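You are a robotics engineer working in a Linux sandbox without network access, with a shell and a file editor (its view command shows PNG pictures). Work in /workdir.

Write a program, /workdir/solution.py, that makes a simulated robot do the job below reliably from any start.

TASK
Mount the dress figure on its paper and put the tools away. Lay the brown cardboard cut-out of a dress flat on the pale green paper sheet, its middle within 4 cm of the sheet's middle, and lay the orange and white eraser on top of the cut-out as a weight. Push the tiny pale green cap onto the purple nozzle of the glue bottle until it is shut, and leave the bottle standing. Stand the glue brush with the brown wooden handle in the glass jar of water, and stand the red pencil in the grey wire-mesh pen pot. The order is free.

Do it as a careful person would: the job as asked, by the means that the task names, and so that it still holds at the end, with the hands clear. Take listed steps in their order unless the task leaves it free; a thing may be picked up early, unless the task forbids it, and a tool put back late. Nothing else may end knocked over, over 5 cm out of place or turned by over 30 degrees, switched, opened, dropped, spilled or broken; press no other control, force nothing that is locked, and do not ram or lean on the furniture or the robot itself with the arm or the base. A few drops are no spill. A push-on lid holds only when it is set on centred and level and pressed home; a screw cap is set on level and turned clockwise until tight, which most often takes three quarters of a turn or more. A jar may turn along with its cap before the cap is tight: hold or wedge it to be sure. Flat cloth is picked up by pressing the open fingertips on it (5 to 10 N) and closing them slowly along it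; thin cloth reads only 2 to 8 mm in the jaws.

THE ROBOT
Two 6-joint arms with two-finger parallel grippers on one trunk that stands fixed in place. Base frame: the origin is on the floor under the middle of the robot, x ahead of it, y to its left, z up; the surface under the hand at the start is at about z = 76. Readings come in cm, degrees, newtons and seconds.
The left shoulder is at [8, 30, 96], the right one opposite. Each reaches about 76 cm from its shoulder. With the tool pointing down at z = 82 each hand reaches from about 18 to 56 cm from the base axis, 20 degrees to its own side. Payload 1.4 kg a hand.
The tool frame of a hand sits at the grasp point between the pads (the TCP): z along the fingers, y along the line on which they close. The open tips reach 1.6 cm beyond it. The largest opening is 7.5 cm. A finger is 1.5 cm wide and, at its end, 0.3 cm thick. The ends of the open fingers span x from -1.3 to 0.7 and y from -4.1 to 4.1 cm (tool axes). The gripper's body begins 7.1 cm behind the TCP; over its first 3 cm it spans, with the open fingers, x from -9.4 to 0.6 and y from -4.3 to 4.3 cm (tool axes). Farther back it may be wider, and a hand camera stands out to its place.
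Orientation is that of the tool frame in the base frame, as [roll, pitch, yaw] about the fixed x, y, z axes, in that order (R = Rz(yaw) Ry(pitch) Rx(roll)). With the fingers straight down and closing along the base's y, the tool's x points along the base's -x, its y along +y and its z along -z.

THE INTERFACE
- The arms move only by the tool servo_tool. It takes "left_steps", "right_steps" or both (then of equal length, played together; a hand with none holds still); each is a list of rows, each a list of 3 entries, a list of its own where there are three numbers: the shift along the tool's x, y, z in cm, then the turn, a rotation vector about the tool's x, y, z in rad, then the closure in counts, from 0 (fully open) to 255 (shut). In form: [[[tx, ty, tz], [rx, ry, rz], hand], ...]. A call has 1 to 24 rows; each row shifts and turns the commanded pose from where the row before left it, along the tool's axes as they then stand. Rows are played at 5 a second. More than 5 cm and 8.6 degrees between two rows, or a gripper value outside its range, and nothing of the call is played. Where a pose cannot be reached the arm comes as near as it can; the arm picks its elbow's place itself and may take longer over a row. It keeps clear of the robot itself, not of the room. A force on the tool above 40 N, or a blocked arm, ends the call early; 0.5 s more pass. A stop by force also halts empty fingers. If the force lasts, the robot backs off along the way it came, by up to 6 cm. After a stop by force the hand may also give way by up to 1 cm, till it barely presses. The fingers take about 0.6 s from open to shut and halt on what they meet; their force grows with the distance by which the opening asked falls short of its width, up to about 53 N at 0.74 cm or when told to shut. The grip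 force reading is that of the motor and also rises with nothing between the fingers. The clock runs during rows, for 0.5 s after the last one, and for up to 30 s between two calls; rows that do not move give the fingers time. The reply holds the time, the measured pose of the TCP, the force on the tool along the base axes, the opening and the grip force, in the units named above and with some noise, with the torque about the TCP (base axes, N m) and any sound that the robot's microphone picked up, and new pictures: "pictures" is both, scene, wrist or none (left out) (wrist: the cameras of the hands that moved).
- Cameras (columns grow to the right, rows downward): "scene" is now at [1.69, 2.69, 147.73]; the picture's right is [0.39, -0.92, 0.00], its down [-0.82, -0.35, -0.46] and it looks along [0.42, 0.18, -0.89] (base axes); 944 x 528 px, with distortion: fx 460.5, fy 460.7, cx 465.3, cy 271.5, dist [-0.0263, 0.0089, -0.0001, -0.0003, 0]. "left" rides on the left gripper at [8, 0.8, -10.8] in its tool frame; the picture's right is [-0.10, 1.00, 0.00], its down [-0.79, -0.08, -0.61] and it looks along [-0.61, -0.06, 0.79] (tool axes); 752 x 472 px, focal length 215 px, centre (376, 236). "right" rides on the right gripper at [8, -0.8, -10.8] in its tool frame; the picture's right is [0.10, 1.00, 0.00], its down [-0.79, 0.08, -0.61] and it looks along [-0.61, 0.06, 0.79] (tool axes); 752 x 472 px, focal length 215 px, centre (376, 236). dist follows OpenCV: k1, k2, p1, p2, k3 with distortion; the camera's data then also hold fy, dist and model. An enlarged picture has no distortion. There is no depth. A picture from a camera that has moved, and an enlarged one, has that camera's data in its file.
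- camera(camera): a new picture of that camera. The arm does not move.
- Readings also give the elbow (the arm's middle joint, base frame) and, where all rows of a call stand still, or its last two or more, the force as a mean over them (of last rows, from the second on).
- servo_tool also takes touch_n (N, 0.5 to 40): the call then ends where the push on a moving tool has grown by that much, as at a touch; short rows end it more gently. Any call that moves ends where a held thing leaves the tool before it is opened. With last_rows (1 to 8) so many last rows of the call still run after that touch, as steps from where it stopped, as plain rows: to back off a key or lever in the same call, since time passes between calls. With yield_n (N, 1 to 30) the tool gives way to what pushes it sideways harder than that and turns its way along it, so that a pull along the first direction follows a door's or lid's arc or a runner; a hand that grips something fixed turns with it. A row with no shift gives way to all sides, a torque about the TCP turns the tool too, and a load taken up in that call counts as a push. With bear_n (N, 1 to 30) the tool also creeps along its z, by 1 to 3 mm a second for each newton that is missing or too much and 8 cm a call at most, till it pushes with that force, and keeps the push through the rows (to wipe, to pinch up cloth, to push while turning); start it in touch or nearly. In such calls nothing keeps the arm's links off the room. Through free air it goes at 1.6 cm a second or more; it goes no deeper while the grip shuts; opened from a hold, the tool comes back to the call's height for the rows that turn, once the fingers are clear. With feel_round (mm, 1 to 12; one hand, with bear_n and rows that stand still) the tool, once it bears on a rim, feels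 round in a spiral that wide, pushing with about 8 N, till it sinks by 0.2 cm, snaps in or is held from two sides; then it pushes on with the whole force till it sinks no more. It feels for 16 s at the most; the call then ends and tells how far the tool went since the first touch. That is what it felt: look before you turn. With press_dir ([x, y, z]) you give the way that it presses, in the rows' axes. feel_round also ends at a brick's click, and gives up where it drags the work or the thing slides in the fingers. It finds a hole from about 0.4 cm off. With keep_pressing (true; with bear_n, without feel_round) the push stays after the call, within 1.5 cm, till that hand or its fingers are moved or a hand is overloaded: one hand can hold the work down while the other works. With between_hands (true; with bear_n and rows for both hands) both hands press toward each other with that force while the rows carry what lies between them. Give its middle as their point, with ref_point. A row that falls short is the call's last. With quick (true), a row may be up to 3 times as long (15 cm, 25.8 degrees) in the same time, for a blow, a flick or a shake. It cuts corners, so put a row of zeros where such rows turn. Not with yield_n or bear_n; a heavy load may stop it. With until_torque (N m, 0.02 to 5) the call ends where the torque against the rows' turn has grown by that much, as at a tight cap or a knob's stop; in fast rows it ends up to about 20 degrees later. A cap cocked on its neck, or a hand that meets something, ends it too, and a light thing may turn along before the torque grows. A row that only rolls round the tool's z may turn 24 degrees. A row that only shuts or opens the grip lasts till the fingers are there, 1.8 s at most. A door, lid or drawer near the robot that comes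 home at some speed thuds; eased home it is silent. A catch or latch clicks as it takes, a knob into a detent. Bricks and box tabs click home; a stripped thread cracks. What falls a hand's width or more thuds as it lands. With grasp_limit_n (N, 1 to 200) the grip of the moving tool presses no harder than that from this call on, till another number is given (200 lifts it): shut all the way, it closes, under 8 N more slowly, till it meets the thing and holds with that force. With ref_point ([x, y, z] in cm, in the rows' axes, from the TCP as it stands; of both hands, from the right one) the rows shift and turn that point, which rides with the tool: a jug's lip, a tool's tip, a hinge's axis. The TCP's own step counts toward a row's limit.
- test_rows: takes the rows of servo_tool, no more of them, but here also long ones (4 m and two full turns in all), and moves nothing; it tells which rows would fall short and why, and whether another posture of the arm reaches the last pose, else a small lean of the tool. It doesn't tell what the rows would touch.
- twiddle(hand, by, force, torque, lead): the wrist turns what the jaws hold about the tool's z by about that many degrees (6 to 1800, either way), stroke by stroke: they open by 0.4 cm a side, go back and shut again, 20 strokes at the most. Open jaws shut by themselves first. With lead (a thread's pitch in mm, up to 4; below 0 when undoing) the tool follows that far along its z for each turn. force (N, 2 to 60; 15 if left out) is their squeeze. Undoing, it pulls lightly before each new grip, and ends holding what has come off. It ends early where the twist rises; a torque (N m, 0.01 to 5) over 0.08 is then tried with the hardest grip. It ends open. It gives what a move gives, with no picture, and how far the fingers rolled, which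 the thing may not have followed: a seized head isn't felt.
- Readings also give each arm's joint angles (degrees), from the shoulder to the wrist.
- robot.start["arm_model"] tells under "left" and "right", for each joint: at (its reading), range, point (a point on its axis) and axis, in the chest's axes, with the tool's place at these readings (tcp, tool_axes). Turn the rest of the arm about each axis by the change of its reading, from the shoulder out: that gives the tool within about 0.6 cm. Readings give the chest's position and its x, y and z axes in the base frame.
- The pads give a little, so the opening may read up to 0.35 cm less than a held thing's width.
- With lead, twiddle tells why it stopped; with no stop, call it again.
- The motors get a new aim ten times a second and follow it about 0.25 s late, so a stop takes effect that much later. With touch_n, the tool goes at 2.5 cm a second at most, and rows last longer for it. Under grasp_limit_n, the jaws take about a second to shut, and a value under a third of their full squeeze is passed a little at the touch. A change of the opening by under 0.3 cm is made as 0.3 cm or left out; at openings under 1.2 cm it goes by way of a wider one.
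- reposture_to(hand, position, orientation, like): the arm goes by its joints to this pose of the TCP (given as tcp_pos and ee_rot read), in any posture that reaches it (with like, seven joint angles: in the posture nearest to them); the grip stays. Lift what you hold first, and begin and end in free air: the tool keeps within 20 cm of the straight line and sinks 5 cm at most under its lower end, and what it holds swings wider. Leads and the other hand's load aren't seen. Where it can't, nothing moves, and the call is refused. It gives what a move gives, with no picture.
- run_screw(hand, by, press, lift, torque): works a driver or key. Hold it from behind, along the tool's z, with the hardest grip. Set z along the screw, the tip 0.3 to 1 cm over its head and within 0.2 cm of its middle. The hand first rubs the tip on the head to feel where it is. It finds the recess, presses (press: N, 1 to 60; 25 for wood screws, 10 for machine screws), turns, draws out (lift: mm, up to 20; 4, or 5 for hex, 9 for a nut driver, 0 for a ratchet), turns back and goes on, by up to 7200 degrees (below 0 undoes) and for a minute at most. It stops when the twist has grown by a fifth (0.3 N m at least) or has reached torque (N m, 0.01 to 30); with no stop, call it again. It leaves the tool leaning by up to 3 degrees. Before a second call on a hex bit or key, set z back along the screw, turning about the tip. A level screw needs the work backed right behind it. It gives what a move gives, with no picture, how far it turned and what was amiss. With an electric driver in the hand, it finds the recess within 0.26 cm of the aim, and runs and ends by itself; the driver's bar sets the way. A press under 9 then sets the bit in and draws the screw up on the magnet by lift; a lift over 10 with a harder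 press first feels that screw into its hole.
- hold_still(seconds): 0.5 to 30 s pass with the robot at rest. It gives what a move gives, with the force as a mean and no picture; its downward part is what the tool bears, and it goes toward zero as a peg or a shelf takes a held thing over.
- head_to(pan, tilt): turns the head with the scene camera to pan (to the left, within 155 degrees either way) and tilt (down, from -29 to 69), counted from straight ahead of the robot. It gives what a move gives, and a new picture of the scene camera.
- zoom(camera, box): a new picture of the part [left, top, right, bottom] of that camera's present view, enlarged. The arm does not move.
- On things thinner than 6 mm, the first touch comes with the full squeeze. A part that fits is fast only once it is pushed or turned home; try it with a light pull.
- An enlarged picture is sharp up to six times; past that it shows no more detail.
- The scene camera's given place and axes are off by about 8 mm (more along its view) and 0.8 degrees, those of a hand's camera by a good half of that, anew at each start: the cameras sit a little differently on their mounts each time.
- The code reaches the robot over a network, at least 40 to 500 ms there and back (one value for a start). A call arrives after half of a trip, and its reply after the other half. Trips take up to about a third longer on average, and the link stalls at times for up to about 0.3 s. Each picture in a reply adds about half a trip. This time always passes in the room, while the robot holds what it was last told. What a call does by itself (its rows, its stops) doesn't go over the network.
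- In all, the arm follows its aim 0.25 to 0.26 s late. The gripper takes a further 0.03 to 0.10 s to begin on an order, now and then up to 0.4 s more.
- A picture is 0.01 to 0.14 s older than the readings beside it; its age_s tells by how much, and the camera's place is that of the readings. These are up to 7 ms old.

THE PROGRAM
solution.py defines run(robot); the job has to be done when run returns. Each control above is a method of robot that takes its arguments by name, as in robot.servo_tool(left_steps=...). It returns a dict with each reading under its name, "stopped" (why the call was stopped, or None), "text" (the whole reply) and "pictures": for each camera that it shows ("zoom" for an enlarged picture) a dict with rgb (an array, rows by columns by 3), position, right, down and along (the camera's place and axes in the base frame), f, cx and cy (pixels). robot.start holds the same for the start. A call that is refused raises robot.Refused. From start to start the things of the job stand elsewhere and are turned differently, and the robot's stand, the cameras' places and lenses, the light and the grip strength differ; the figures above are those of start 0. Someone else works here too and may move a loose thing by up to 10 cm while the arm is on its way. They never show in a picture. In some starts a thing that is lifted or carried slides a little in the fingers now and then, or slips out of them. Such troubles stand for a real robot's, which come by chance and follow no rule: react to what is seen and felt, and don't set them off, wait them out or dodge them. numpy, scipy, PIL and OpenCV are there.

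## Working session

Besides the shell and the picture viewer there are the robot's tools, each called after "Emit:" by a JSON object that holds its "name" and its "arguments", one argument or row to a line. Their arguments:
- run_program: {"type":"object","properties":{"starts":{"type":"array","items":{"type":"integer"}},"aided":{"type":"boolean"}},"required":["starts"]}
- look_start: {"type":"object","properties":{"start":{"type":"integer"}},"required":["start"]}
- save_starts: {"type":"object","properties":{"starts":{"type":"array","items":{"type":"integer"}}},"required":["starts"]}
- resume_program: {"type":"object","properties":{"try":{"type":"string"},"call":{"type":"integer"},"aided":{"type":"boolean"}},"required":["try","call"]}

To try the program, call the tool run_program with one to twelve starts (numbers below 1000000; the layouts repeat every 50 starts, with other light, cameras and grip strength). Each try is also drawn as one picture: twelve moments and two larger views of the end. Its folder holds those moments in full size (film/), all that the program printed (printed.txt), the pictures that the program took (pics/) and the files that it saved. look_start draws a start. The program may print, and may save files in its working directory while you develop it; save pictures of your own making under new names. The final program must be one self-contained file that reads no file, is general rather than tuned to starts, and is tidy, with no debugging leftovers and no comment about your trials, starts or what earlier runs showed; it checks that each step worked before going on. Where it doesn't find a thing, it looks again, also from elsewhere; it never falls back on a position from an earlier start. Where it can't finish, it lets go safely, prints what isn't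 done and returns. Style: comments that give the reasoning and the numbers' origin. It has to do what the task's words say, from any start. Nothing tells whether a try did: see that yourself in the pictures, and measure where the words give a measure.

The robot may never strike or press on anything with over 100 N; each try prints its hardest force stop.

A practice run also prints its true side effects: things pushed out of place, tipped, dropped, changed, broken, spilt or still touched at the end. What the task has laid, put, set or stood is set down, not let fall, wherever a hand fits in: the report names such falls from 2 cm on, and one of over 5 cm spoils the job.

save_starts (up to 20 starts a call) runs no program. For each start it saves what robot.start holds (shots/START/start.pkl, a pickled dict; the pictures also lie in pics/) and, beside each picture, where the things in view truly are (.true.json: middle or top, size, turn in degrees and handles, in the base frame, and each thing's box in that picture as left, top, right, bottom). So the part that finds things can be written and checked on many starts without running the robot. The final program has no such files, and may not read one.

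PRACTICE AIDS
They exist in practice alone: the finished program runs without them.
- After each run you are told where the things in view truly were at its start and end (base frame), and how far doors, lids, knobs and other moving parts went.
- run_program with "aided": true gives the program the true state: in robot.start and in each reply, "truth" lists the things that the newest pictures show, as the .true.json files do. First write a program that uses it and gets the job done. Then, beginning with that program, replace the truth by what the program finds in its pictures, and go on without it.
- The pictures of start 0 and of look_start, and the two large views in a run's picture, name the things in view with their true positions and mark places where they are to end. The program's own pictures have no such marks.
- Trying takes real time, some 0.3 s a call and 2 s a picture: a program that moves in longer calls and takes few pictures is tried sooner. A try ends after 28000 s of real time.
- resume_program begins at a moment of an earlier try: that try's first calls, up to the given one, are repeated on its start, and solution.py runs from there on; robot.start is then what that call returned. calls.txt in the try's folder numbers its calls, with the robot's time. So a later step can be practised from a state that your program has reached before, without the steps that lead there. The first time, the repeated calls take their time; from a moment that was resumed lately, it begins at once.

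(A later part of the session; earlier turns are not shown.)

```bash
cd /workdir && cat dev/parts/40_scout.py dev/rec.py dev/tail.py; cat dev/repick_hook.txt
```

```text
# ---------------------------------------------------------------- keeping track of the things

def best_fit(shape, views, guesses, last):
    """Fits each guess (p, R, moves) to the three views that show it best.

    All views vote for the winner; a near tie goes to the one that lies like the `last` attitude.
    Returns its scores, with a loose and with a close outline, and its pose.
    """
    def scores(p, R):
        return np.array([shape.score(view, p, R, shape.step)[0] for view in views])

    def clearest(p, R):
        return [views[k] for k in np.argsort(-scores(p, R))[:3]]

    fits = [(*shape.refine(clearest(p, R), p, R, moves, [shape.step]), moves) for p, R, moves in guesses]
    alike = [0 if last is None else abs(R[:, 0] @ last[:, 0]) for _, R, _ in fits]
    p, R, moves = fits[np.argmax([scores(p, R).sum() for p, R, _ in fits] + 0.05 * np.array(alike))]
    clear, loose = clearest(p, R), np.sort(scores(p, R))[-3:].mean()
    p, R = shape.refine(clear, p, R, moves, [shape.step / 2, shape.step / 4])
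    return loose, np.mean([shape.score(view, p, R, shape.step / 2) for view in clear]), p, R


def leanings(stick, views):
    """Guesses for a stick in its vessel: one end on the bottom, the shaft within the rim."""
    shape, (_, depth, radius) = stick.shape, stick.vessel.shape.bulk[0]
    inner = radius - 0.8
    yaw, back, side, out = grid(YAWS, np.array([-0.5, 0.1, 0.5, 1]) * inner, [-1.5, 0, 1.5], [0, inner / 2, inner])
    foot = apply(turn(2, yaw), np.column_stack([-back, side, np.full(len(yaw), 0.5)]))
    down = unit(foot - out[:, None] * heading(yaw) - depth * UP)
    across = unit(np.cross(UP, down))
    p, R = stick.vessel.p + foot - shape.bulk[0][1] * down, np.stack([down, across, np.cross(down, across)], -1)
    scores = sum(shape.score(view, p, R, shape.step) for view in views)
    return [(p[k], R[k], np.diag([0.3, 0.3, 0, 0.03, 0.03, 0])[[0, 1, 3, 4]]) for k in np.argsort(-scores)[:3]]


class Scout:
    """Looks for the things, and looks again before and after they are handled."""

    # Postures of the right arm, in degrees; the left one mirrors them. Those of the sweep show
    # the table from many sides and turn each joint widely, which the calibration needs.
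    RAISED, PARKED = rad([0, 24, 78, 76, 0, 0]), rad([-75, 18, 81, 81, 0, 0])
    SWEEP = rad([[35, 5, 100, 62, 40, 30], [-15, 8, 108, 80, -35, 50], [32, -5, 112, 64, 20, -85],
                 [5, 25, 85, 25, -30, -40], [-5, 50, 30, 80, 5, -70]])
    AREA = np.array([40.0, 0.0]), 62.0      # a circle round all that the arms reach
    DIM = 0.55                              # with more obscurity, half of a held stick is hidden
    MOVED = 13.0                            # a loose thing may be moved by 10 cm

    def __init__(self, rig, things):
        self.rig, self.things = rig, things
        self.scene, self.sweeps = None, 0

    def posture(self, arm, q):
        return q * ([-1, 1, 1, 1, -1, -1] if arm.side == "left" else 1) + arm.offset

    def park(self):
        """Swings the empty arms out to their sides, clear of each other and of the head's view."""
        for arm in self.rig.arms:
            q = self.posture(arm, self.PARKED)
            if np.abs(arm.q - q).max() > rad(5):
                arm.travel(Space(arm, self.things, arm.width), q)
            if not arm.anchored:
                arm.anchor()

    def sweep(self):
        """Pictures from both hands, taken from farther out each time; it ends with the arms parked."""
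        rig, views = self.rig, []

        def go(q):
            rig.send({arm: arm.commands(self.posture(arm, q), 1.0) for arm in rig.arms}, rest=1)

        # Later sweeps keep higher, as a stick may stand in its vessel by then.
        outward = rad([-12 * (self.sweeps % 3), -6 * min(self.sweeps, 1), 0, 0, 0, 0])
        self.sweeps += 1
        go(self.RAISED)
        for q in self.SWEEP:
            go(q + outward)
            views += [rig.look(arm) for arm in rig.arms]
        go(self.PARKED)
        return views

    def peek(self, arm, point):
        """A picture from low down that shows 10 cm in under the robot's plate, round a point."""
        space = Space(arm, self.things, arm.width)
        q = np.random.default_rng(0).uniform(arm.chain.low, arm.chain.high, (200000, 6))
        p, R = arm.chain.pose(q)
        eye = p + apply(R, arm.mount[0])
        sight = apply(inverse(R @ arm.mount[1]), unit(point - eye))
        under = (PLATE_LEVELS[0] - TABLE) * (eye[:, 0] - EDGE) / np.maximum(eye[:, 2] - PLATE_LEVELS[0], 1)
        good = (under > 10) & (sight[:, 2] > 0.8) & (sight[:, 1] < -0.25)      # the fingers fill the lower half
        q, distance = q[good], norm(point - eye[good])
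        cost = np.where(space.gaps(q)[1] > TABLE + 10, distance + 10 * space.strain(q), np.inf)
        if not np.isfinite(cost).any():
            return []
        arm.travel(space, q[cost.argmin()])
        view = self.rig.look(arm)
        self.park()
        return [view]

    def calibrate(self):
        """Fits arms and cameras to each other, and returns the pictures that it took for that."""
        rig, views = self.rig, []
        for _ in range(3):
            views += self.sweep()
            picture = rig.robot.head_to(pan=0, tilt=58)["pictures"]["scene"]
            scene = rig.view(picture)
            rig.calibration.set_reference(scene, camera_pose(picture))
            rig.calibration.fit(views)
            if min(rig.calibration.support(arm) for arm in rig.arms) >= 30:     # twice the unknowns of an arm
                self.scene = scene
                return views
        raise Trouble("the cameras' pictures do not agree")

    def review(self):
        """Brings all poses up to date: by the head where that will do, else with the hands' cameras too."""
        views = self.calibrate() if self.scene is None else []
        self.park()
        if not views:
            self.scene = self.rig.look()
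        for thing in self.things:
            if thing.p is not None and thing.score(self.scene) < thing.shown - 0.12:
                # From one side, a stick that leans looks like one that lies.
                if not self.spot(thing, [self.scene], [] if thing.vessel else [self.scene], thing.p, self.MOVED):
                    thing.p = None
        for _ in range(2):
            lost = [thing for thing in self.things if thing.p is None and not thing.fast]
            if lost:
                views = [self.scene] + (views or self.sweep())
                for thing in lost:
                    any(self.spot(thing, views, sources, *self.AREA) for sources in (views[:1], views[1:]))
                for thing in lost:
                    if thing.name == "sheet" and thing.p is not None and thing.p[0] < EDGE + 5:
                        low = [view for arm in self.rig.arms for view in self.peek(arm, thing.p)]
                        self.spot(thing, views + low, views[:1] + low, thing.p, self.MOVED)
                views = []
        for thing in self.things:
            if thing.p is not None:
                thing.shown = thing.score(self.scene)

    def guesses(self, thing, shape, views, sources, middle, radius):
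        """Likely poses: the last one, or those in its vessel, and what the sources show where nothing else stands."""
        standing = [other for other in self.things if other is not thing and other.standing]
        found = [(p, R, shape.slides) for view in sources for p, R in shape.search(view, middle, radius)
                 if shape.flat or all(norm(p - other.p) > other.shape.reach for other in standing)]
        if thing.vessel:
            return found + (leanings(thing, views) if thing.vessel.p is not None else [])
        return found + ([(thing.p, thing.R, shape.slides)] if thing.p is not None and shape is thing.shape else [])

    def spot(self, thing, views, *search):
        """Takes over the best fit that is a clear sighting; less will do where the thing is expected."""
        fits = []
        for shape in thing.shapes:
            guesses = self.guesses(thing, shape, views, *search)
            if guesses:
                loose, close, p, R = best_fit(shape, views, guesses, thing.R)
                expected = abs(R[2, 0]) > 0.7 if thing.vessel else thing.p is not None and norm(p - thing.p) < 1.2
                # Over the robot's plate the head sees the table only from 2.5 cm beyond its edge.
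                bare = np.mean((p + shape.edges[0].points @ R.T)[:, 0] > EDGE + 2.5)
                share = max(bare, 0.75) if not expected else 0.8 if thing.vessel else 0.65 * max(bare, 0.4)
                if loose >= share * shape.sure:
                    if shape.symmetry == np.pi and thing.R is not None and R[:, 0] @ thing.R[:, 0] < 0:
                        R = R @ turn(2, np.pi)      # it looks the same, and a planned hold stays good
                    # One picture hardly tells an upright cap from a fallen one, so the last shape has a lead.
                    fits.append((close + 0.05 * (shape is thing.shape), shape, p, R))
        if fits:
            _, thing.shape, thing.p, thing.R = max(fits, key=lambda fit: fit[0])
        return bool(fits)

    def past(self, arm, view):
        """A picture of the head's without the part that the arm covers now."""
        centres, radii = Space(arm, [], arm.width).spheres(arm.q)
        return view.veiled(centres, radii + 1.0)

    def make_way(self, space, near, blindness):
        """Takes the arm to a clear, high posture close to `near`, where `blindness` of the postures is least."""
        q = near + np.random.default_rng(0).normal(0, rad([35, 20, 25, 20, 30, 15]), (2000, 6))
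        q = q[np.isfinite(space.strain(q)) & (space.chain.pose(q)[0][:, 0] > 2 * EDGE)]     # clear of the other arm
        low = ramp(space.gaps(q)[1], Space.FLOOR, Space.FLOOR - 5)
        cost = 8 * blindness(q) + space.strain(q) + 8 * low + 2 * norm(q - near)
        space.arm.travel(space, q[cost.argmin()], 0.7)

    def refind(self, thing, space):
        """Moves the arm out of the way and looks round a thing's last place with the head; tells if it is seen."""
        around = thing.p + np.vstack([reach * heading(YAWS) for reach in (2, 10)])
        self.make_way(space, space.arm.q, lambda q: space.hidden(q, around))
        self.scene, thing.shown = self.past(space.arm, self.rig.look()), np.inf
        return self.spot(thing, [self.scene], [self.scene], thing.p, self.MOVED)

    def remains(self, thing, arm):
        """How much of the outline that the head saw of a thing it sees still; NaN if the arm hides too much."""
        before, now = (thing.score(self.past(arm, view)) for view in (self.scene, self.rig.look()))
        return now / before if before > 0.15 else np.nan

    def measure(self, thing, arm):
        """With the hand above a thing: measures it anew, or at least makes sure that it has stayed.

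        A hand's camera sees too little of the sheet, and takes shadows for glass or mesh.
        """
        if thing.shape.edges[0].colour not in ("sheet", "grey"):
            view, before, small = self.rig.look(arm), thing.p, thing.shape.reach < 3
            if small:
                view = self.rig.zoom(view, thing.p + thing.shape.cores[0], 4)
            if self.spot(thing, [view], [view] if small else [], before, 2.5):
                # A glancing view tells the distance badly, as a slight error in height makes a large one there.
                sight = unit(thing.p + thing.shape.cores[0] - view.p)
                level = unit(sight * [1, 1, 0])
                thing.p = thing.p + level * ((before - thing.p) @ level) * ramp(np.arccos(-sight[2]), rad(55), rad(70))
                thing.shown = thing.score(self.scene)
                return True
        return self.remains(thing, arm) > 0.7

    def slid(self, thing, arm, hold):
        """The new hold if a stick has pivoted between the pads or slid along itself, else None.

        The hand's camera lies in the plane of both motions, so the head has to help.
        """
        if not thing.shape.stick or Space(arm, [], arm.width).obscurity(arm.q, hold) > self.DIM:
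            return None
        views = self.rig.look(arm), self.past(arm, self.rig.look())
        pivot, shift = grid(rad(np.arange(-45, 46, 1.5)), np.arange(-4, 4.1, 0.5))
        axis, pads = hold.R[:, 0], 0.8 * UP
        holds = Poses(pads + apply(turn(1, pivot), hold.p - pads + np.outer(shift, axis)), turn(1, pivot) @ hold.R)
        p, R = arm.pose
        scores = sum(thing.shape.score(view, p + apply(R, holds.p), R @ holds.R, 0.4) for view in views)
        near = norm(holds.p + 9 * holds.R[..., 0] - hold.p - 9 * axis) < 1.0
        return holds[scores.argmax()] if scores.max() > scores[near].max() + 0.12 else None

    def room(self):
        """A function that tells how far points are from anything but bare table, in the head's last picture."""
        x, y = np.meshgrid(np.arange(0, 100, 0.5), np.arange(-80, 80, 0.5))
        bare = sample(self.scene.colour("bare"), self.scene.project(np.stack([x, y, 0 * x + TABLE], -1))) > 0.5
        distance = np.float32(0.5 * ndimage.distance_transform_edt(bare))
        return lambda points: sample(distance, 2 * (points[..., :2] + [0, 80]))
import pickle
class Rec:
    def __init__(s,r): s.r=r;s.start=r.start;s.log=[('start',{},r.start)];s.Refused=r.Refused
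    def __getattr__(s,n):
        def f(**k):
            o=getattr(s.r,n)(**k);s.log.append((n,k,o));return o
        return f

import time,builtins,traceback
NAME={'sheet':'green paper sheet','cut-out':'cardboard dress cut-out','eraser':'eraser','pencil':'pencil','brush':'glue brush','cap':'glue bottle cap','bottle':'glue bottle','jar':'brush water jar','pot':'pen pot'}
_dbg=open('debug.txt','w');_rob=[]
def dbg(*a): builtins.print(len(_rob[0].log)-1,*a,file=_dbg,flush=True)
def print(*a):
    dbg(*a);builtins.print(str(a[0])[:110])
def _true(name):
    for n,k,x in _rob[0].log[::-1]:
        for t in x.get('truth',[]):
            if t['name']==NAME.get(name): return t['centre'],t.get('yaw'),t.get('tilt')
def _wrap(owner,name,after):
    f=getattr(owner,name) if owner else globals()[name]
    def g(*a,**k):
        r=f(*a,**k)
        try: after(r,*a)
        except Exception as e: dbg('dbgerr',name,e)
        return r
    setattr(owner,name,g) if owner else globals().__setitem__(name,g)
_last=[0]
_wrap(None,'best_fit',lambda r,*a:_last.append(f'{r[0]:.2f}/{r[1]:.2f} {r[2]}'))
def _spot(r,s,t,v,*a):
    dbg('   spot',t.name+'*'*(t.shape is not t.shapes[0]),'hand' if len(v)==1 and v[0].arm else len(v),r,*_last[1:],_true(t.name));del _last[1:]
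_wrap(Scout,'spot',_spot)
_wrap(Scout,'remains',lambda r,s,t,arm:dbg('   remains',t.name,round(float(r),2)))
_wrap(Scout,'slid',lambda r,s,t,arm,h:r and dbg('  SLID',t.name,r.p-h.p,np.degrees(rotvec(r.R@h.R.T)),_true(t.name)))
for _c in (CapBottle,StandIn): _wrap(_c,'set_down',lambda r,s,arm,tool:r or dbg('  NOT DOWN',s.thing.name,arm.pose[0]-tool.p))
_wrap(Scout,'measure',lambda r,s,t,arm:dbg('  measure',t.name,r))
_wrap(Step,'plan',lambda r,s,a:dbg(' plan',type(s).__name__,s.thing.name,round(float(r[0]),1),r[1] and r[1].side))
_wrap(None,'plan_rake',lambda r,s,*a:dbg(' drag',s.thing.name,round(float(r[0]),1),r[1] and r[1].side,r[1] and np.diff(tool_at(s.thing.pose,r[2]).p[[0,-1]],axis=0)))
_wrap(Arm,'lift_off',lambda r,s:dbg('  lift_off',s.pose[0]))
_wrap(Scout,'make_way',lambda r,s,sp,*a:dbg('  make_way',sp.arm.pose[0]))
def _held(tag):
    def f(r,job,step,*a):
        _,arm,hold=job.held;p,R=arm.pose
        dbg(tag,step.thing.name,arm.side[0],f'tilt{np.degrees(np.arccos(-R[2,2])):.0f} w{arm.width}','bel',p+R@hold.p,'true',_true(step.thing.name),'tgt',step.target and (step.target.p,_true(step.target.name)))
    return f
_wrap(Job,'pick',_held('lifted'));_wrap(Job,'bring',_held('over'))
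def run(robot):
    np.set_printoptions(suppress=True,precision=2,linewidth=200)
    robot=Rec(robot);_rob.append(robot)
    try: Job(robot).do()
    except Exception: builtins.print(traceback.format_exc()[-600:]);dbg(traceback.format_exc())
    finally: pickle.dump(robot.log,open('log.pkl','wb'))
_re=[]
def _repick(r,job,step):
    if step is job.mounting and not _re: _re.append(1);step.thing.laid=False;dbg('REPICK')
_wrap(Job,'put',_repick)
```

```bash
cd /workdir && cat dev/parts/10_kin.py dev/parts/25_see.py
```

```text
import contextlib
import copy
import itertools

import cv2
import numpy as np
from scipy import ndimage
from scipy.sparse.csgraph import dijkstra
from scipy.spatial.transform import Rotation

# Lengths are in cm, angles in radians unless a name or a comment says degrees.
TABLE = 76.0
EDGE, PLATE_LEVELS = 15.3, (80.0, 86.0)     # the plate that bears the arms juts over the table: its front and its faces
UP = np.array([0.0, 0.0, 1.0])
DOWN = np.diag([-1.0, 1.0, -1.0])       # the tool's axes with the fingers straight down
rad = np.radians


class Trouble(Exception):
    """A step did not work out; the job may look again and retry."""


# ---------------------------------------------------------------- geometry

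def norm(v):
    return np.linalg.norm(v, axis=-1)


def unit(v):
    return np.asarray(v) / np.maximum(norm(v), 1e-9)[..., None]


def wrap(angle):
    return (angle + np.pi) % (2 * np.pi) - np.pi


def turn(axis, angle):
    """Rotation matrices about x, y or z (axis 0, 1, 2), one for each angle."""
    angle = np.asarray(angle, float)
    i, j = (axis + 1) % 3, (axis + 2) % 3
    R = np.zeros(angle.shape + (3, 3))
    R[..., axis, axis] = 1
    R[..., i, i] = R[..., j, j] = np.cos(angle)
    R[..., j, i] = np.sin(angle)
    R[..., i, j] = -np.sin(angle)
    return R


def rot(vector):
    return Rotation.from_rotvec(vector).as_matrix()


def rotvec(R):
    return Rotation.from_matrix(R).as_rotvec()


def ramp(x, zero, one):
    return np.clip((x - zero) / (one - zero), 0, 1)


def apply(R, v):
    """R @ v for stacks of matrices and of vectors."""
    return (R @ np.asarray(v, float)[..., None])[..., 0]


def inverse(R):
    return np.swapaxes(R, -1, -2)


def heading(yaw):
    return np.stack([np.cos(yaw), np.sin(yaw), np.zeros_like(yaw)], -1)


def grid(*axes):
    """All combinations of the values on the axes, as one flat array for each axis."""
    return [a.ravel() for a in np.meshgrid(*[np.asarray(a, float) for a in axes], indexing="ij")]


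def covered(rays, ways, radii):
    """Which unit rays from an eye meet any of the spheres; `ways` lead from the eye to their centres."""
    return np.any(rays @ inverse(ways) > np.sqrt(np.maximum(norm(ways) ** 2 - radii**2, 0))[..., None, :], -1)


class Poses:
    """One pose or a stack of them, with a cost for each."""

    def __init__(self, p, R, cost=0.0):
        self.p, self.R = np.asarray(p, float), np.asarray(R, float)
        self.cost = cost + np.zeros(self.p.shape[:-1])

    def __getitem__(self, k):
        return Poses(self.p[k], self.R[k], self.cost[k])


class Chain:
    """Closed-form kinematics of one arm, with the sizes of robot.start["arm_model"].

    The joints are counted alike for both arms: azimuth, shoulder, elbow, wrist pitch,
    wrist swing (0 is straight) and roll. Within the joints' ranges a pose has one solution.
    """

    USED = [0, 1, 3, 4, 5, 6]           # the readings hold a seventh joint that is fixed

    def __init__(self, start, side):
        model = start["arm_model"][side]
        mirror = 1.0 if side == "left" else -1.0
        self.sign = np.array([-mirror, 1, 1, 1, -mirror, -mirror])
        limits = self.joints(np.transpose(model["range"]))
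        self.low, self.high = limits.min(0), limits.max(0)
        at = self.joints(model["at"])
        base, shoulder, elbow, wrist, swing, _ = (np.array(model["point"])[self.USED]
                                                  + start["chest position"])
        self.base = np.array([base[0], base[1], shoulder[2]])
        self.lead = norm(shoulder - self.base)
        self.upper, self.fore = norm(elbow - shoulder), norm(wrist - elbow)
        self.bend = np.arccos((wrist - elbow)[2] / self.fore) - at[1] - at[2]
        link = apply(turn(2, at[0]) @ turn(1, at[1:4].sum()), UP)
        self.link = (swing - wrist) @ link
        tcp = np.array(model["tcp"]) + start["chest position"]
        self.tool = np.array(model["tool_axes"]) @ (tcp - wrist - self.link * link) * [1, 0, 1]

    def joints(self, readings):
        return rad(np.asarray(readings, float)[..., self.USED] - [0, 0, 0, 0, 90, 0]) * self.sign

    def skeleton(self, q):
        """Shoulder, elbow, wrist and the hand's pivot; the axes of the wrist link and the tool."""
        q = np.asarray(q, float)
        plane = turn(2, q[..., 0])
        shoulder = self.base + self.lead * plane[..., 0]
        elbow = shoulder + self.upper * (plane @ turn(1, q[..., 1]))[..., 2]
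        wrist = elbow + self.fore * (plane @ turn(1, q[..., 1] + q[..., 2] + self.bend))[..., 2]
        link = plane @ turn(1, q[..., 1:4].sum(-1))
        pivot = wrist + self.link * link[..., 2]
        return shoulder, elbow, wrist, pivot, link, link @ turn(0, q[..., 4]) @ turn(2, q[..., 5])

    def pose(self, q):
        *_, pivot, _, R = self.skeleton(q)
        return pivot + R @ self.tool, R

    def solve(self, p, R):
        """The joints for a pose; out of reach, the elbow's angle is NaN."""
        pivot = p - R @ self.tool - self.base
        azimuth = np.arctan2(pivot[..., 1], pivot[..., 0])
        M = turn(2, -azimuth) @ R
        swing = np.arcsin(np.clip(-M[..., 1, 2], -1, 1))
        pitch = np.arctan2(M[..., 0, 2], M[..., 2, 2]) % (2 * np.pi)
        roll = np.arctan2(M[..., 1, 0], M[..., 1, 1])
        out = norm(pivot[..., :2]) - self.lead - self.link * np.sin(pitch)
        up = pivot[..., 2] - self.link * np.cos(pitch)
        cosine = (out**2 + up**2 - self.upper**2 - self.fore**2) / (2 * self.upper * self.fore)
        fold = np.arccos(np.where(np.abs(cosine) <= 1, cosine, np.nan))
        shoulder = np.arctan2(out, up) - np.arctan2(self.fore * np.sin(fold),
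                                                    self.upper + self.fore * np.cos(fold))
        elbow = fold - self.bend
        return np.stack([azimuth, shoulder, elbow, pitch - shoulder - elbow, swing, roll], -1)

    def jacobian(self, q):
        """Shift and turn of the tool (6 rows) for each joint (6 columns)."""
        p, R = self.pose(q)
        ps, Rs = self.pose(q + 1e-4 * np.eye(6))
        return np.hstack([ps - p, rotvec(Rs @ R.T)]).T / 1e-4

    def read(self, reply, side):
        """The motors' angles. Joints are read to 0.1 degrees only; the TCP's 0.1 mm sharpens them."""
        q = self.joints(reply[side + "_joint angles"])
        miss = np.array(reply[side + "_tcp_pos"]) - self.pose(q)[0]
        J = self.jacobian(q)[:3]
        return q + J.T @ np.linalg.solve(J @ J.T + 100 * np.eye(3), miss)


# ---------------------------------------------------------------- finding things

class Edge:
    """Points on the border of a patch of one colour, with their outward normals.

    An edge that faces away from the camera is seen `rise` higher (the top of a side wall).
    `depth` is how far inward from each point the patch has its middle.
    """

    def __init__(self, colour, weight, points, normals, depth, rise=0.0):
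        self.colour, self.weight, self.rise = colour, weight, rise
        self.points, self.normals = np.float32(points), np.float32(normals)
        self.depth = np.float32(np.broadcast_to(depth, len(points)))


def slab(colour, profile, low, high, count):
    """The edge of a flat thing, symmetric about its x axis; `profile` lists (x, half width)."""
    half = np.array(profile, float)
    loop = np.vstack([half, half[::-1] * [1, -1], half[:1]])
    length = np.r_[0, np.cumsum(norm(np.diff(loop, axis=0)))]
    at = (np.arange(count) + 0.5) / count * length[-1]
    here, ahead = (np.column_stack([np.interp(s, length, c) for c in loop.T] + [np.full(count, low)])
                   for s in (at, at + 0.01))
    return Edge(colour, 1.0, here, unit(np.cross(UP, ahead - here)), half[:, 1].max() / 2, high - low)


def arc(colour, weight, x, radius, middle, half=80, count=7, outward=1, depth=9.0, lip=0.0):
    """Part of a circle round a thing's x axis; angles are degrees from the side facing the camera.

    `lip` leans the normals along the axis, so that the edge also shows from the side.
    """
    out = turn(0, rad(middle + np.linspace(-half, half, count))) @ UP
    return Edge(colour, weight, radius * out + [x, 0, 0], unit(outward * out + [lip, 0, 0]), min(radius, depth))


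def flanks(colour, weight, profile, count):
    """The two side lines of a round thing; `profile` lists (x, radius)."""
    stations, radii = np.transpose(profile)
    x, side = grid(np.linspace(stations[0], stations[-1], 2 * count + 1)[1::2], [-1, 1])
    radius = np.interp(x, stations, radii)
    return Edge(colour, weight, np.column_stack([x, radius * side, 0 * x]), np.outer(side, [0, 1, 0]), radius)


def end(colour, weight, x, outward):
    return Edge(colour, weight, [[x, 0, 0]], [[outward, 0, 0]], 1.0)


def cap_edges(x):
    """The cap, a cone 2.3 cm long, with its open rim at x."""
    rim, top = (x, 0.75), (x + 2.3, 0.52)
    return [flanks("mint", 1, [rim, top], 4), arc("mint", 0.8, *rim, 0, lip=-0.7), arc("mint", 0.8, *top, 180, lip=0.7)]


class Shape:
    """What a thing looks like. Its x axis is its long one; round things spin on it to face a camera.

    On the table it has the attitude `rest`, its origin `level` above the top, and looks the same again
    after a turn by `symmetry` (0: any turn). The first edge's colour shows `core` above its origin,
    or `ring` to one side of that where something may lie on it.
    `bulk` lists cylinders (from x, to x, radius) that hold it. A score of `sure` is a clear sighting.
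    """

    def __init__(self, edges, bulk, sure, symmetry=0.0, flat=False, rest=np.eye(3), level=0.0,
                 core=0.0, ring=0.0, step=0.5):
        self.edges, self.bulk, self.sure, self.flat = edges, bulk, sure, flat
        self.symmetry, self.rest, self.level, self.step = symmetry, rest, level, step
        self.cores = core * UP + np.unique(ring * heading(rad(np.arange(0, 360, 45))), axis=0)
        self.reach = max(norm((edge.points @ rest.T)[:, :2]).max() for edge in edges)
        self.stick = not flat and self.reach > 6
        self.turns = np.arange(0, symmetry, min(1.3 * step / self.reach, 0.3)) if symmetry else np.zeros(1)
        self.slides = np.diag([1, 1, 1, 1, 1, 1 / self.reach])[[0, 1, 5] if symmetry else [0, 1]]

    def score(self, view, p, R, gap):
        """For each pose, the share of the outline that shows as a step in colour (1: all of it)."""
        p = np.reshape(p, (-1, 3))
        eye, R = view.p - p, np.broadcast_to(R, (len(p), 3, 3))
        if not self.flat:
            side = unit(np.cross(eye, R[..., 0])) * np.copysign(1, np.sum(eye * R[..., 0], -1, keepdims=True))
            R = np.stack([R[..., 0], side, np.cross(R[..., 0], side)], -1)
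        axes, origin = np.float32(inverse(R) @ view.R), np.float32(-eye @ view.R)[:, None]
        total = 0.0
        for edge in self.edges:
            points, normals = edge.points @ axes + origin, edge.normals @ axes
            if edge.rise:
                points += edge.rise * axes[:, 2:] * (np.sum(points * normals, -1, keepdims=True) > 0)
            pairs = np.stack([points - np.minimum(gap, edge.depth)[:, None] * normals, points + gap * normals])
            inner, outer = sample(view.colour(edge.colour), view.image(pairs), np.nan)
            step = np.nan_to_num(inner - outer)
            soft = 0.08 if edge.colour == "grey" else 0.4      # glass and mesh are faint
            # Of the sheet only a corner may show: then it is where it plainly is not that tells its long side.
            missing = 0.7 * (inner < 0.2) if edge.colour == "sheet" else 0
            total = total + edge.weight * np.mean((1 + soft) * step / (np.abs(step) + soft) - missing, -1)
        return total / sum(edge.weight for edge in self.edges)

    def search(self, view, middle, radius, count=3):
        """The likeliest poses on the table within `radius` of `middle`, from one picture."""
        x, y = grid(*[np.arange(-radius, radius, self.step)] * 2)
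        p = np.column_stack([x + middle[0], y + middle[1], np.full(len(x), TABLE + self.level)])
        shown = np.any(sample(view.colour(self.edges[0].colour), view.project(p[:, None] + self.cores)) > 0.3, 1)
        p, Rs = p[shown & (np.hypot(x, y) < radius)], turn(2, self.turns) @ self.rest
        scores = np.array([self.score(view, p, R, self.step) for R in Rs] if len(p) else [[]])
        found = []
        while len(found) < count and scores.size and scores.max() > min(0.25, 0.7 * self.sure):
            k, i = np.unravel_index(scores.argmax(), scores.shape)
            found.append((p[i], Rs[k]))
            scores[:, norm(p - p[i]) < 3] = 0
        return found

    def refine(self, views, p, R, moves, gaps):
        """Climbs the score over `moves` (rows of shift and turn for a step of 1 cm), ever finer."""
        steps = np.transpose(grid(*[[0, -1, 1]] * len(moves))) @ moves
        for gap in gaps:
            for size in (gap, gap / 2, gap / 4):
                for _ in range(5):
                    ps, Rs = p + size * steps[:, :3], rot(size * steps[:, 3:]) @ R
                    best = sum(self.score(view, ps, Rs, gap) for view in views).argmax()
                    p, R = ps[best], Rs[best]
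                    if best == 0:
                        break
        return p, R


# Sizes in cm, measured on enlarged pictures.
UPRIGHT = turn(1, -np.pi / 2)
DRESS = [(-8.6, 2.4), (-8.2, 2.35), (-7.65, 0.65), (-3.95, 0.65), (-3.8, 3.35), (-1.5, 3.25), (0.3, 2.7),
         (1.75, 1.95), (2.85, 1.3), (4.5, 1.65), (6.2, 2.2), (6.95, 0.6), (8.0, 0.75), (8.6, 0.3)]
SHEET = 14.75, 10.5                     # half its length and width
SEAT, TIP = 10.9, 12.8                  # the heights of the shut cap's rim and of the nozzle's tip
BOTTLE = [flanks("purple", 1, [(9.3, 1.12), (10.5, 1.1)], 3), arc("purple", 1, 9.3, 1.12, 0),
          flanks("label", 0.8, [(2, 1.95), (6, 1.95)], 4)]
BOTTLE_BULK = [(0, 8.5, 2.0), (8.5, 10.5, 1.2), (10.5, 13.1, 0.6)]
SHAPES = {
    "sheet": Shape([slab("sheet", [(-SHEET[0], SHEET[1]), SHEET], 0.1, 0.1, 80)], [], 0.25, np.pi, True,
                   ring=10.0, step=1.5),
    "cut-out": Shape([slab("brown", DRESS, 0.2, 0.3, 56)], [], 0.55, 2 * np.pi, True, core=0.3, step=0.6),
    # Only the orange sleeve stands out; the white end juts 2.3 cm from one of its ends.
    "eraser": Shape([slab("orange", [(-1.95, 1.1), (1.95, 1.1)], -0.6, 0.6, 24)], [(-4.2, 4.2, 1.0)], 0.5,
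                    np.pi, True, level=0.6, core=0.6, step=0.4),
    "pencil": Shape([flanks("red", 1, [(-6.7, 0.39), (6.7, 0.39)], 12), end("red", 0.1, -6.7, -1),
                     end("red", 0.1, 6.7, 1)], [(-8.8, 8.8, 0.4)], 0.6, np.pi, level=0.4),
    "brush": Shape([flanks("brown", 1, [(-9.2, 0.2), (-1, 0.55), (2, 0.58), (4.8, 0.48)], 10),
                    flanks("brown", 0.3, [(7.1, 0.85), (9.2, 0.9)], 2), end("brown", 0.1, -9.2, -1),
                    end("brown", 0.1, 4.8, 1), end("brown", 0.1, 7.1, -1), end("brown", 0.1, 9.2, 1)],
                   [(-9.2, 9.2, 0.7)], 0.65, 2 * np.pi, level=0.6),
    "cap": Shape(cap_edges(0), [(0, 2.3, 0.75)], 0.65, rest=UPRIGHT, core=1.2, step=0.3),
    "fallen cap": Shape(cap_edges(0), [(0, 2.3, 0.75)], 0.76, 2 * np.pi, rest=turn(1, 0.1), level=0.75, step=0.3),
    "bottle": Shape(BOTTLE + [arc("purple", 0.7, 10.5, 1.1, 180), flanks("purple", 0.5, [(11.6, 0.33), (12.8, 0.17)], 3)],
                    BOTTLE_BULK, 0.42, rest=UPRIGHT, core=10.0, step=0.4),
    "shut bottle": Shape(BOTTLE + cap_edges(SEAT), BOTTLE_BULK, 0.42, rest=UPRIGHT, core=10.2, ring=0.9, step=0.3),
    # The jar shows by the water in it, which stands 4.4 cm high, and by its rim.
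    "jar": Shape([arc("grey", 1.5, 4.4, 3.2, 180, count=11), arc("grey", 0.7, 4.4, 3.2, 0, 50),
                  flanks("grey", 0.7, [(0.6, 3.3), (4.4, 3.3)], 4), arc("grey", 0.7, 0.4, 3.2, 0),
                  arc("grey", 1, 8.7, 3.3, 180, count=11, depth=0.2),
                  arc("grey", 0.7, 8.5, 2.9, 180, 60, outward=-1, depth=0.2)],
                 [(0, 8.8, 3.5)], 0.47, rest=UPRIGHT, core=4.4, step=0.4),
    "pot": Shape([arc("grey", 1, 0.8, 4.1, 180), arc("grey", 1, 0.1, 4.15, 0),
                  flanks("grey", 1, [(1, 4.1), (9, 4.1)], 5), arc("grey", 1, 9.6, 4.15, 180, count=11, depth=0.2),
                  arc("grey", 1, 9.0, 3.8, 180, 60, outward=-1, depth=0.2),
                  arc("grey", 1, 9.4, 3.65, 0, 60, outward=-1, depth=0.2)],
                 [(0, 9.8, 4.1)], 0.5, rest=UPRIGHT, core=0.5, step=0.4),
}


class Thing:
    """A thing of the job, the shapes that it may take, and its shape and pose as last seen (None: lost)."""

    def __init__(self, *names):
        self.name, self.shapes = names[0], [SHAPES[name] for name in names]
        self.shape, self.p, self.R = self.shapes[0], None, None
        self.shown = np.inf             # its score in the head's picture when it was last found
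        self.laid = False               # set down by a hand since it was last gripped, and not let fall
        self.vessel = None              # what it has been stood in
        self.fast = False               # snapped onto another thing, and so no longer followed

    @property
    def pose(self):
        return Poses(self.p, self.R)

    @property
    def standing(self):
        return self.p is not None and self.shape.rest is UPRIGHT

    def at(self, x):
        return self.p + x * self.R[:, 0]

    def score(self, view):
        return self.shape.score(view, self.p, self.R, 0.5)[0]
```

```bash
cd /workdir && cat dev/parts/20_calib.py; cat dev/ed.py; cat dev/calls.py; cat dev/judge.py; ls runs | tail -30
```

```text
# ---------------------------------------------------------------- pictures and calibration

def log_colours(rgb):
    """Three log levels for each pixel: lightness, green against red and blue, and red against blue."""
    red, green, blue = np.moveaxis(np.log(blur(rgb.astype(np.float32), 0.7) + 8), -1, 0)
    return np.stack([(red + green + blue) / 3, green - (red + blue) / 2, red - blue], -1)


def table_white(rgb, levels):
    """The white table's levels: it is the least green of what is bright, as the sheet is nearly as bright."""
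    peak = rgb[::5, ::5].max(-1)
    bright = levels[::5, ::5][peak <= max(249, peak.min())]
    bright = bright[bright[:, 0] >= np.percentile(bright[:, 0], 65)]
    return np.median(bright[bright[:, 1] <= np.median(bright[:, 1])], 0)


# How much a pixel is of a colour, from its levels less the table's. Shadows change the lightness only.
COLOURS = {
    # Where a black hand may hide the sheet there is no telling, or its rim would pass for the sheet's.
    "sheet": lambda light, green, warm: np.where(
        light > -1.05, ramp(green, 0.01, 0.13) * ramp(np.abs(warm + 0.13), 0.33, 0.18), np.nan),
    "mint": lambda light, green, warm: ramp(green, 0.005, 0.09) * ramp(warm, 0.3, 0.15) * ramp(light, -1.6, -1.2),
    "label": lambda light, green, warm: ramp(green, 0.04, 0.15) * ramp(light, -0.5, -0.9) * ramp(warm, 0.2, 0.05),
    # The blurred rim of a yellow thing is brown too, so nothing both warm and green may be near.
    "brown": lambda light, green, warm: (
        ramp(warm, 0.08, 0.45) * ramp(warm, 1.1, 0.8) * ramp(np.abs(green - 0.04), 0.2, 0.1)
        * ramp(cv2.dilate(np.minimum(green, warm / 3), np.ones((7, 7))), 0.2, 0.14)),
    # Glare pales orange to salmon, which is as warm as cardboard but less green.
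    "orange": lambda light, green, warm: ramp(green, -0.22, -0.1) * np.maximum(
        ramp(warm, 0.45, 1.2), ramp(warm, 0.1, 0.4) * ramp(green, 0.0, -0.04)),
    "red": lambda light, green, warm: ramp(green, -0.03, -0.28) * ramp(warm, 0.1, 0.4),
    "purple": lambda light, green, warm: ramp(green, -0.02, -0.17) * ramp(warm, 0.3, 0.1) * ramp(light, -0.3, -0.8),
    "grey": lambda light, green, warm: (ramp(light, 0.3, -1.1) * ramp(light, -2.0, -1.5)
                                        * ramp(np.hypot(2 * green, warm), 0.4, 0.22)),
    "bare": lambda light, green, warm: ((np.hypot(2 * green, warm) < 0.17) & (light > -0.8)
                                        & (blur(np.abs(light - blur(light, 3.0)), 1.5) < 0.04)),
}


class View:
    """A picture without distortion. `place` gives the camera's pose as now calibrated."""

    def __init__(self, picture, place, arm=None, white=None):
        self.rgb, self.place, self.arm = picture["rgb"], place, arm
        if arm:
            self.motors, self.sag = arm.motors, np.zeros(6)
        self.f = np.array([picture["f"], picture.get("fy", picture["f"])], float)
        self.c = np.array([picture["cx"], picture["cy"]], float)
        self.size = np.array(self.rgb.shape[1::-1])
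        if np.any(picture.get("dist", 0)):
            K = np.array([[self.f[0], 0, self.c[0]], [0, self.f[1], self.c[1]], [0, 0, 1]])
            self.rgb = cv2.undistort(self.rgb, K, np.array(picture["dist"], float))
        self.levels, self.maps = log_colours(self.rgb), {}
        self.white = table_white(self.rgb, self.levels) if white is None else white
        self.update()

    def update(self):
        self.p, self.R = self.place(self)

    def image(self, local):
        """The pixels of points given in the camera's axes."""
        return local[..., :2] / np.maximum(local[..., 2:], 1e-3) * self.f + self.c

    def project(self, points):
        return self.image((np.asarray(points) - self.p) @ self.R)

    def local_rays(self, pixels):
        xy = (np.asarray(pixels, float) - self.c) / self.f
        return np.concatenate([xy, np.ones_like(xy[..., :1])], -1)

    def hit(self, pixels, z):
        """Where the pixels' rays meet the height z."""
        rays = self.local_rays(pixels) @ self.R.T
        return self.p + rays * ((z - self.p[2]) / np.minimum(rays[..., 2], -1e-3))[..., None]

    def holds(self, pixels, margin=0):
        return np.all((pixels >= margin) & (pixels <= self.size - 1 - margin), -1)

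    def pixels(self):
        return np.stack(np.meshgrid(np.arange(self.size[0]), np.arange(self.size[1])), -1)

    def colour(self, name):
        """A map of how much each pixel is of one of the COLOURS."""
        if name not in self.maps:
            self.maps[name] = COLOURS[name](*np.moveaxis(self.levels - self.white, -1, 0)).astype(np.float32)
            if name == "sheet":         # nor behind the robot's plate, which may shine as brightly as the table
                behind = [self.hit(self.pixels(), z)[..., 0] < EDGE + 0.5 for z in PLATE_LEVELS]
                self.maps[name][np.any(behind, 0)] = np.nan
        return self.maps[name]

    def veiled(self, centres, radii):
        """A copy that is blank wherever one of the spheres would be seen."""
        blank = covered(unit(self.local_rays(self.pixels()[2::4, 2::4]) @ self.R.T), centres - self.p, radii)
        other = copy.copy(self)
        other.levels, other.maps = self.levels.copy(), {}
        other.levels[cv2.resize(np.uint8(blank), self.size.tolist()) > 0] = np.nan
        return other


def camera_pose(picture):
    u, _, vt = np.linalg.svd(np.column_stack([picture[k] for k in ("right", "down", "along")]))
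    return np.array(picture["position"], float), u @ vt


def sample(image, pixels, border=0.0):
    """Bilinear samples of an image at an array of pixels of any shape."""
    flat = np.clip(pixels, -9999, 9999).reshape(-1, 2).astype(np.float32)
    padded = np.resize(flat, (-(-len(flat) // 1024), 1024, 2))      # remap limits a side's length
    out = cv2.remap(image, padded, None, cv2.INTER_LINEAR, borderValue=(border,) * 4)
    return out.reshape((-1,) + image.shape[2:])[:len(flat)].reshape(pixels.shape[:-1] + image.shape[2:])


def blur(image, sigma):
    return cv2.GaussianBlur(image, (0, 0), sigma)


def texture(rgb):
    """Band-passed log colour, which the cameras' gains and casts drop out of."""
    level = np.log(rgb.astype(np.float32) + 25)
    return blur(level, 1.0) - blur(level, 4.0)


def fingertip(view, due):
    """The pixel of a fingertip due near `due`: the top of the dark wedge that rises from below."""
    offsets = np.stack(np.meshgrid(np.arange(-16, 16, 0.25), np.arange(-14, 24, 0.25)), -1)
    level = sample(view.rgb.mean(-1, dtype=np.float32), due + offsets)
    dark, light = np.percentile(level[-20:], 15), np.median(level[:30])
    labels, _ = ndimage.label(level < (dark + light) / 2)
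    rows, columns = np.nonzero(labels == np.bincount(labels[-1], minlength=2)[1:].argmax() + 1)
    if light < 2 * dark or len(rows) == 0 or rows.min() == 0:
        return None
    top = rows < rows.min() + 6
    return due + offsets[rows.min(), 0] + [0.25 * columns[top].mean(), 0]


class Calibration:
    """Finds where the hands and cameras truly are.

    The hands lie several degrees from their readings: each joint has an offset and each arm's
    base a shift. Corners seen by the scene camera are found again in the hands' pictures, and one
    bundle adjustment fits these errors, the cameras' mounts and the corners' heights to them.
    The fingertips, which a hand's camera always sees, tie its mount to the hand.
    """

    # x holds the scene camera's shift and turn, then for each arm six joint offsets, the base's shift
    # and the camera's shift and turn. Their spreads follow the errors that the interface states.
    SPREAD = np.r_[[0.7, 0.7, 1.2], rad([0.5] * 3),
                   np.tile(np.r_[rad([0.8, 0.6, 1, 2.5, 2.5, 2.5]), 0.7, 0.4, 0.4, [0.6] * 3, rad([0.3] * 3)], 2)]
    SAG = rad(0.17)                     # backlash and bending: each picture's own error in each joint
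    PATCH = 11                          # half the side of a matched patch, in pixels
    TIPS = np.array([[0.57, -3.93, 1.6], [0.57, 3.93, 1.6]])    # the open fingers' ends, tool axes

    def __init__(self, arms):
        self.arms, self.x = arms, np.zeros(len(self.SPREAD))
        self.sightings, self.tips = [], []

    def first(self, arm):
        return 6 + 15 * self.arms.index(arm)

    def share(self, arm, x=None):
        return (self.x if x is None else x)[self.first(arm):][:15]

    def scene_pose(self, given, x=None):
        x = self.x if x is None else x
        return given[0] + given[1] @ x[:3], given[1] @ rot(x[3:6])

    def mount(self, arm, x=None):
        share = self.share(arm, x)
        return arm.mount[0] + share[9:12], arm.mount[1] @ rot(share[12:])

    def hand_camera_pose(self, arm, motors, x=None):
        share = self.share(arm, x)
        p, R = arm.nominal.pose(motors + share[:6])
        shift, axes = self.mount(arm, x)
        return p + share[6:9] + R @ shift, R @ axes

    def set_reference(self, view, given):
        """Picks the landmarks: strong corners in the part of the table that the arms reach."""
        self.reference, self.given = view, given
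        tex = texture(view.rgb)
        strength = sum(cv2.cornerMinEigenVal(tex[..., k], 5) for k in range(3))
        ground = view.hit(view.pixels(), TABLE)
        strength *= (ground[..., 0] > 20) & (norm(ground[..., :2]) < 105) & view.holds(view.pixels(), 12)
        peaks = np.argwhere((strength == cv2.dilate(strength, np.ones((9, 9)))) & (strength > 2e-4))
        self.corners = peaks[np.argsort(-strength[tuple(peaks.T)])][:300, ::-1].astype(float)
        self.heights = np.full(len(self.corners), 0.1)

    def landmarks(self, x, heights):
        p, R = self.scene_pose(self.given, x)
        rays = self.reference.local_rays(self.corners) @ R.T
        return p + rays * ((TABLE + heights - p[2]) / rays[:, 2])[:, None]

    def match(self, view, reach):
        """Finds the landmarks in a hand's picture, within `reach` pixels of where they are due."""
        expected = texture(sample(self.reference.rgb, self.reference.project(view.hit(view.pixels(), TABLE))))
        seen, r = texture(view.rgb), self.PATCH
        flat = self.reference.hit(self.corners, TABLE)
        sources, due = view.project(flat), view.project(self.landmarks(self.x, self.heights))
        # Past 3.5 camera heights the table is seen too flatly; the gripper fills the lower middle.
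        usable = (view.holds(sources, r + 1) & view.holds(due, r + 2)
                  & (norm(flat - view.p) < 3.5 * (view.p[2] - TABLE))
                  & ~((due[:, 1] > view.c[1] - 20) & (np.abs(due[:, 0] - view.c[0]) < 180)))
        ids, pixels = [], []
        for i in np.flatnonzero(usable):
            u, v = np.rint(sources[i]).astype(int)
            left, top = np.maximum(np.rint(due[i]).astype(int) - r - reach, 0)
            window = seen[top:top + 2 * (r + reach) + 1, left:left + 2 * (r + reach) + 1]
            fit = cv2.matchTemplate(window, expected[v - r:v + r + 1, u - r:u + r + 1], cv2.TM_CCOEFF_NORMED)
            _, best, _, (a, b) = cv2.minMaxLoc(fit)
            if best > 0.65 and 0 < a < fit.shape[1] - 1 and 0 < b < fit.shape[0] - 1:
                before, after = fit[[b, b - 1], [a - 1, a]], fit[[b, b + 1], [a + 1, a]]
                fraction = 0.5 * (before - after) / (before + after - 2 * best - 1e-9)
                ids.append(i)
                pixels.append(fraction + [left + a + r, top + b + r] + sources[i] - [u, v])
        return np.array(ids, int), np.reshape(pixels, (-1, 2))

    def agreeing(self, view, ids, pixels):
        """Keeps the matches that one turn of the camera, of under 12 degrees, explains."""
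        due = unit(self.landmarks(self.x, self.heights)[ids] - view.p)
        seen = unit(view.local_rays(pixels) @ view.R.T)
        best = np.zeros(len(ids), bool)
        for pair in np.random.default_rng(0).integers(max(len(ids), 1), size=(150 * (len(ids) > 5), 2)):
            if due[pair[0]] @ due[pair[1]] < 0.99:
                guess = Rotation.align_vectors(due[pair], seen[pair])[0]
                close = norm(guess.apply(seen) - due) < 0.03
                if guess.magnitude() < rad(12) and close.sum() > best.sum():
                    best = close
        return ids[best], pixels[best]

    def find_tips(self, views):
        """Notes each fingertip's pixel, as the median over pictures with different backgrounds."""
        self.tips = []
        for arm, tip in itertools.product(self.arms, self.TIPS):
            own = [view for view in views if view.arm is arm]
            due = own[0].image((tip - arm.mount[0]) @ arm.mount[1])
            found = [pixel for pixel in (fingertip(view, due) for view in own) if pixel is not None]
            if found:
                self.tips.append((own[0], tip, np.median(found, 0)))

    def fit(self, views):
        """A wide search for the landmarks, then two narrow ones as the estimate settles."""
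        self.find_tips(views)
        for reach, slack in ((40, 6.0), (10, 2.0), (4, 0.8)):
            self.sightings = []
            for view in views:
                found = self.match(view, reach)
                self.sightings.append((view, *(self.agreeing(view, *found) if reach > 10 else found)))
            self.adjust(slack)
        for arm in self.arms:
            arm.offset, arm.chain.base = self.share(arm)[:6], arm.nominal.base + self.share(arm)[6:9]

    def misses(self, x, heights):
        """Pixel errors of all sightings of landmarks, then of the fingertips."""
        landmarks, out = self.landmarks(x, heights), []
        for view, ids, pixels in self.sightings:
            p, R = self.hand_camera_pose(view.arm, view.motors + view.sag, x)
            out.append(view.image((landmarks[ids] - p) @ R) - pixels)
        for view, tip, pixel in self.tips:
            shift, axes = self.mount(view.arm, x)
            out.append(view.image((tip - shift) @ axes) - pixel)
        return np.vstack(out)

    def adjust(self, slack, rounds=7):
        """Gauss-Newton with Cauchy weights, so that moved, tall or mismatched corners drop out."""
        views, ids, _ = zip(*self.sightings)
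        ends = np.cumsum([0] + [len(own) for own in ids])
        n, m = len(self.x), len(self.heights)
        for _ in range(rounds):
            miss = self.misses(self.x, self.heights)
            J = np.zeros((len(miss), 2, n + m + 6 * len(views)))
            for k, step in enumerate(np.diag(self.SPREAD * 1e-3)):
                J[..., k] = (self.misses(self.x + step, self.heights) - miss) / step[k]
            rise = (self.misses(self.x, self.heights + 1e-3) - miss) / 1e-3
            J[np.arange(ends[-1]), :, n + np.concatenate(ids)] = rise[:ends[-1]]
            for k, view in enumerate(views):
                own = J[ends[k]:ends[k + 1]]
                own[..., n + m + 6 * k:][..., :6] = own[..., self.first(view.arm):][..., :6]
            weight = 1 / (slack**2 + norm(miss) ** 2)
            weight[ends[-1]:] = 6.0
            # Most corners lie on the table or on thin things; a few stand well above it.
            over = self.heights - 0.1
            prior = np.r_[self.SPREAD**-2, 1 / (0.3**2 + 2 * over**2), np.full(6 * len(views), self.SAG**-2)]
            values = np.concatenate([self.x, over] + [view.sag for view in views])
            J, weight = J.reshape(-1, J.shape[2]), np.repeat(weight, 2)
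            step = np.linalg.solve(J.T @ (J * weight[:, None]) + np.diag(prior),
                                   J.T @ (weight * miss.ravel()) + prior * values)
            self.x, self.heights = self.x - step[:n], self.heights - step[n:n + m]
            for view, change in zip(views, step[n + m:].reshape(-1, 6)):
                view.sag = view.sag - change
        for view in (self.reference, *views):
            view.update()

    def support(self, arm):
        """How many sightings by this hand's camera the fit meets within 1.5 pixels."""
        landmarks = self.landmarks(self.x, self.heights)
        return sum(int(np.sum(norm(view.project(landmarks[ids]) - pixels) < 1.5))
                   for view, ids, pixels in self.sightings if view.arm is arm)
def sub(f,a,b,n=1):
    s=open('/workdir/dev/parts/'+f).read();assert s.count(a)>=1,(f,a);open('/workdir/dev/parts/'+f,'w').write(s.replace(a,b) if n==0 else s.replace(a,b,n))
def between(f,a,b,new):
    s=open('/workdir/dev/parts/'+f).read();i=s.index(a);j=s.index(b,i) if b else len(s);open('/workdir/dev/parts/'+f,'w').write(s[:i]+new+s[j:])
import pickle,sys,numpy as np,glob
run=glob.glob(f'/workdir/runs/{sys.argv[1]}*')[0];log=pickle.load(open(run+'/log.pkl','rb'));a,b=int(sys.argv[2]),int(sys.argv[3]);nm=sys.argv[4:] 
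for i in range(a,min(b+1,len(log))):
    n,k,r=log[i]
    if 'clock' not in r: print(i,n);continue
    s='left' if 'left_steps' in k or k.get('camera')=='left' else 'right'
    t=[(x['centre'],x.get('yaw'),x.get('tilt')) for x in r.get('truth',[]) if any(m==x['name'][-len(m):] for m in nm)]
    print(i,n[:5],s[0],len(k.get(s+'_steps',[])),r['clock'],r[s+'_tcp_pos'],r[s+'_ee_rot'],'F',r[s+'_wrist_force'],'w',r[s+'_width'],r[s+'_gripper_force'],t,(r.get('stopped') or '')[:40],r.get('heard',''))
# usage: judge.py RUNPREFIX : last truths of aided logs
exec(open('/workdir/dev/t_plan.py').read().split("if __name__")[0])
for run in sorted(glob.glob(f'/workdir/runs/{sys.argv[1]}*')):
    log=pickle.load(open(run+'/log.pkl','rb'));T={};T0={};mv={}
    for n,k,r in log:
        for t in r.get('truth',[]):
            T[t['name']]=t;T0.setdefault(t['name'],t)
    if not T: print(run,'no truth');continue
    g=lambda n:T[NAME[n]];c=lambda n:np.array(g(n)['centre'])
    R=turn(2,rad(g('cut-out')['yaw']+90));e=(c('eraser')-c('cut-out'))@R;ey=(g('eraser')['yaw']-g('cut-out')['yaw']-90+90)%180-90
    m=np.interp(e[0],*np.transpose(DRESS),0,0)-abs(e[1])
    snap=any('snap' in (r.get('heard') or '') for n,k,r in log);F=max(norm(np.array(r[s+'_wrist_force'])) for n,k,r in log for s in('left','right') if s+'_wrist_force' in r)
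    mv={n:round(float(norm((c(n)-T0[NAME[n]]['centre'])[:2])),1) for n in('sheet','bottle','jar','pot')}
    print(run[14:],f"fig {norm((c('cut-out')-c('sheet'))[:2]):.1f} t{g('cut-out')['tilt']} er {e[:2].round(1)} y{ey:.0f} m{m:.1f} t{g('eraser')['tilt']} snap {snap}",*(f"{s} z{g(s)['foot_top_z']}" for s in('pencil','brush')),{k:v for k,v in mv.items() if v>.4},f'F{F:.0f}',[k for k in T if k not in NAME.values() and norm(np.array(T[k]['centre'])-T0[k]['centre'])>.5 and 'rose' not in k and 'star' not in k and 'heart' not in k])
023_start312
023_start315
024_start302
024_start303
024_start305
024_start309
024_start313
025_start314
025_start316
025_start317
025_start318
025_start320
025_start321
025_start322
025_start323
025_start327
025_start329
026_start324
026_start325
026_start326
026_start328
026_start331
026_start332
026_start334
026_start335
026_start368
026_start379
027_start368
028_start368
029_start331
```

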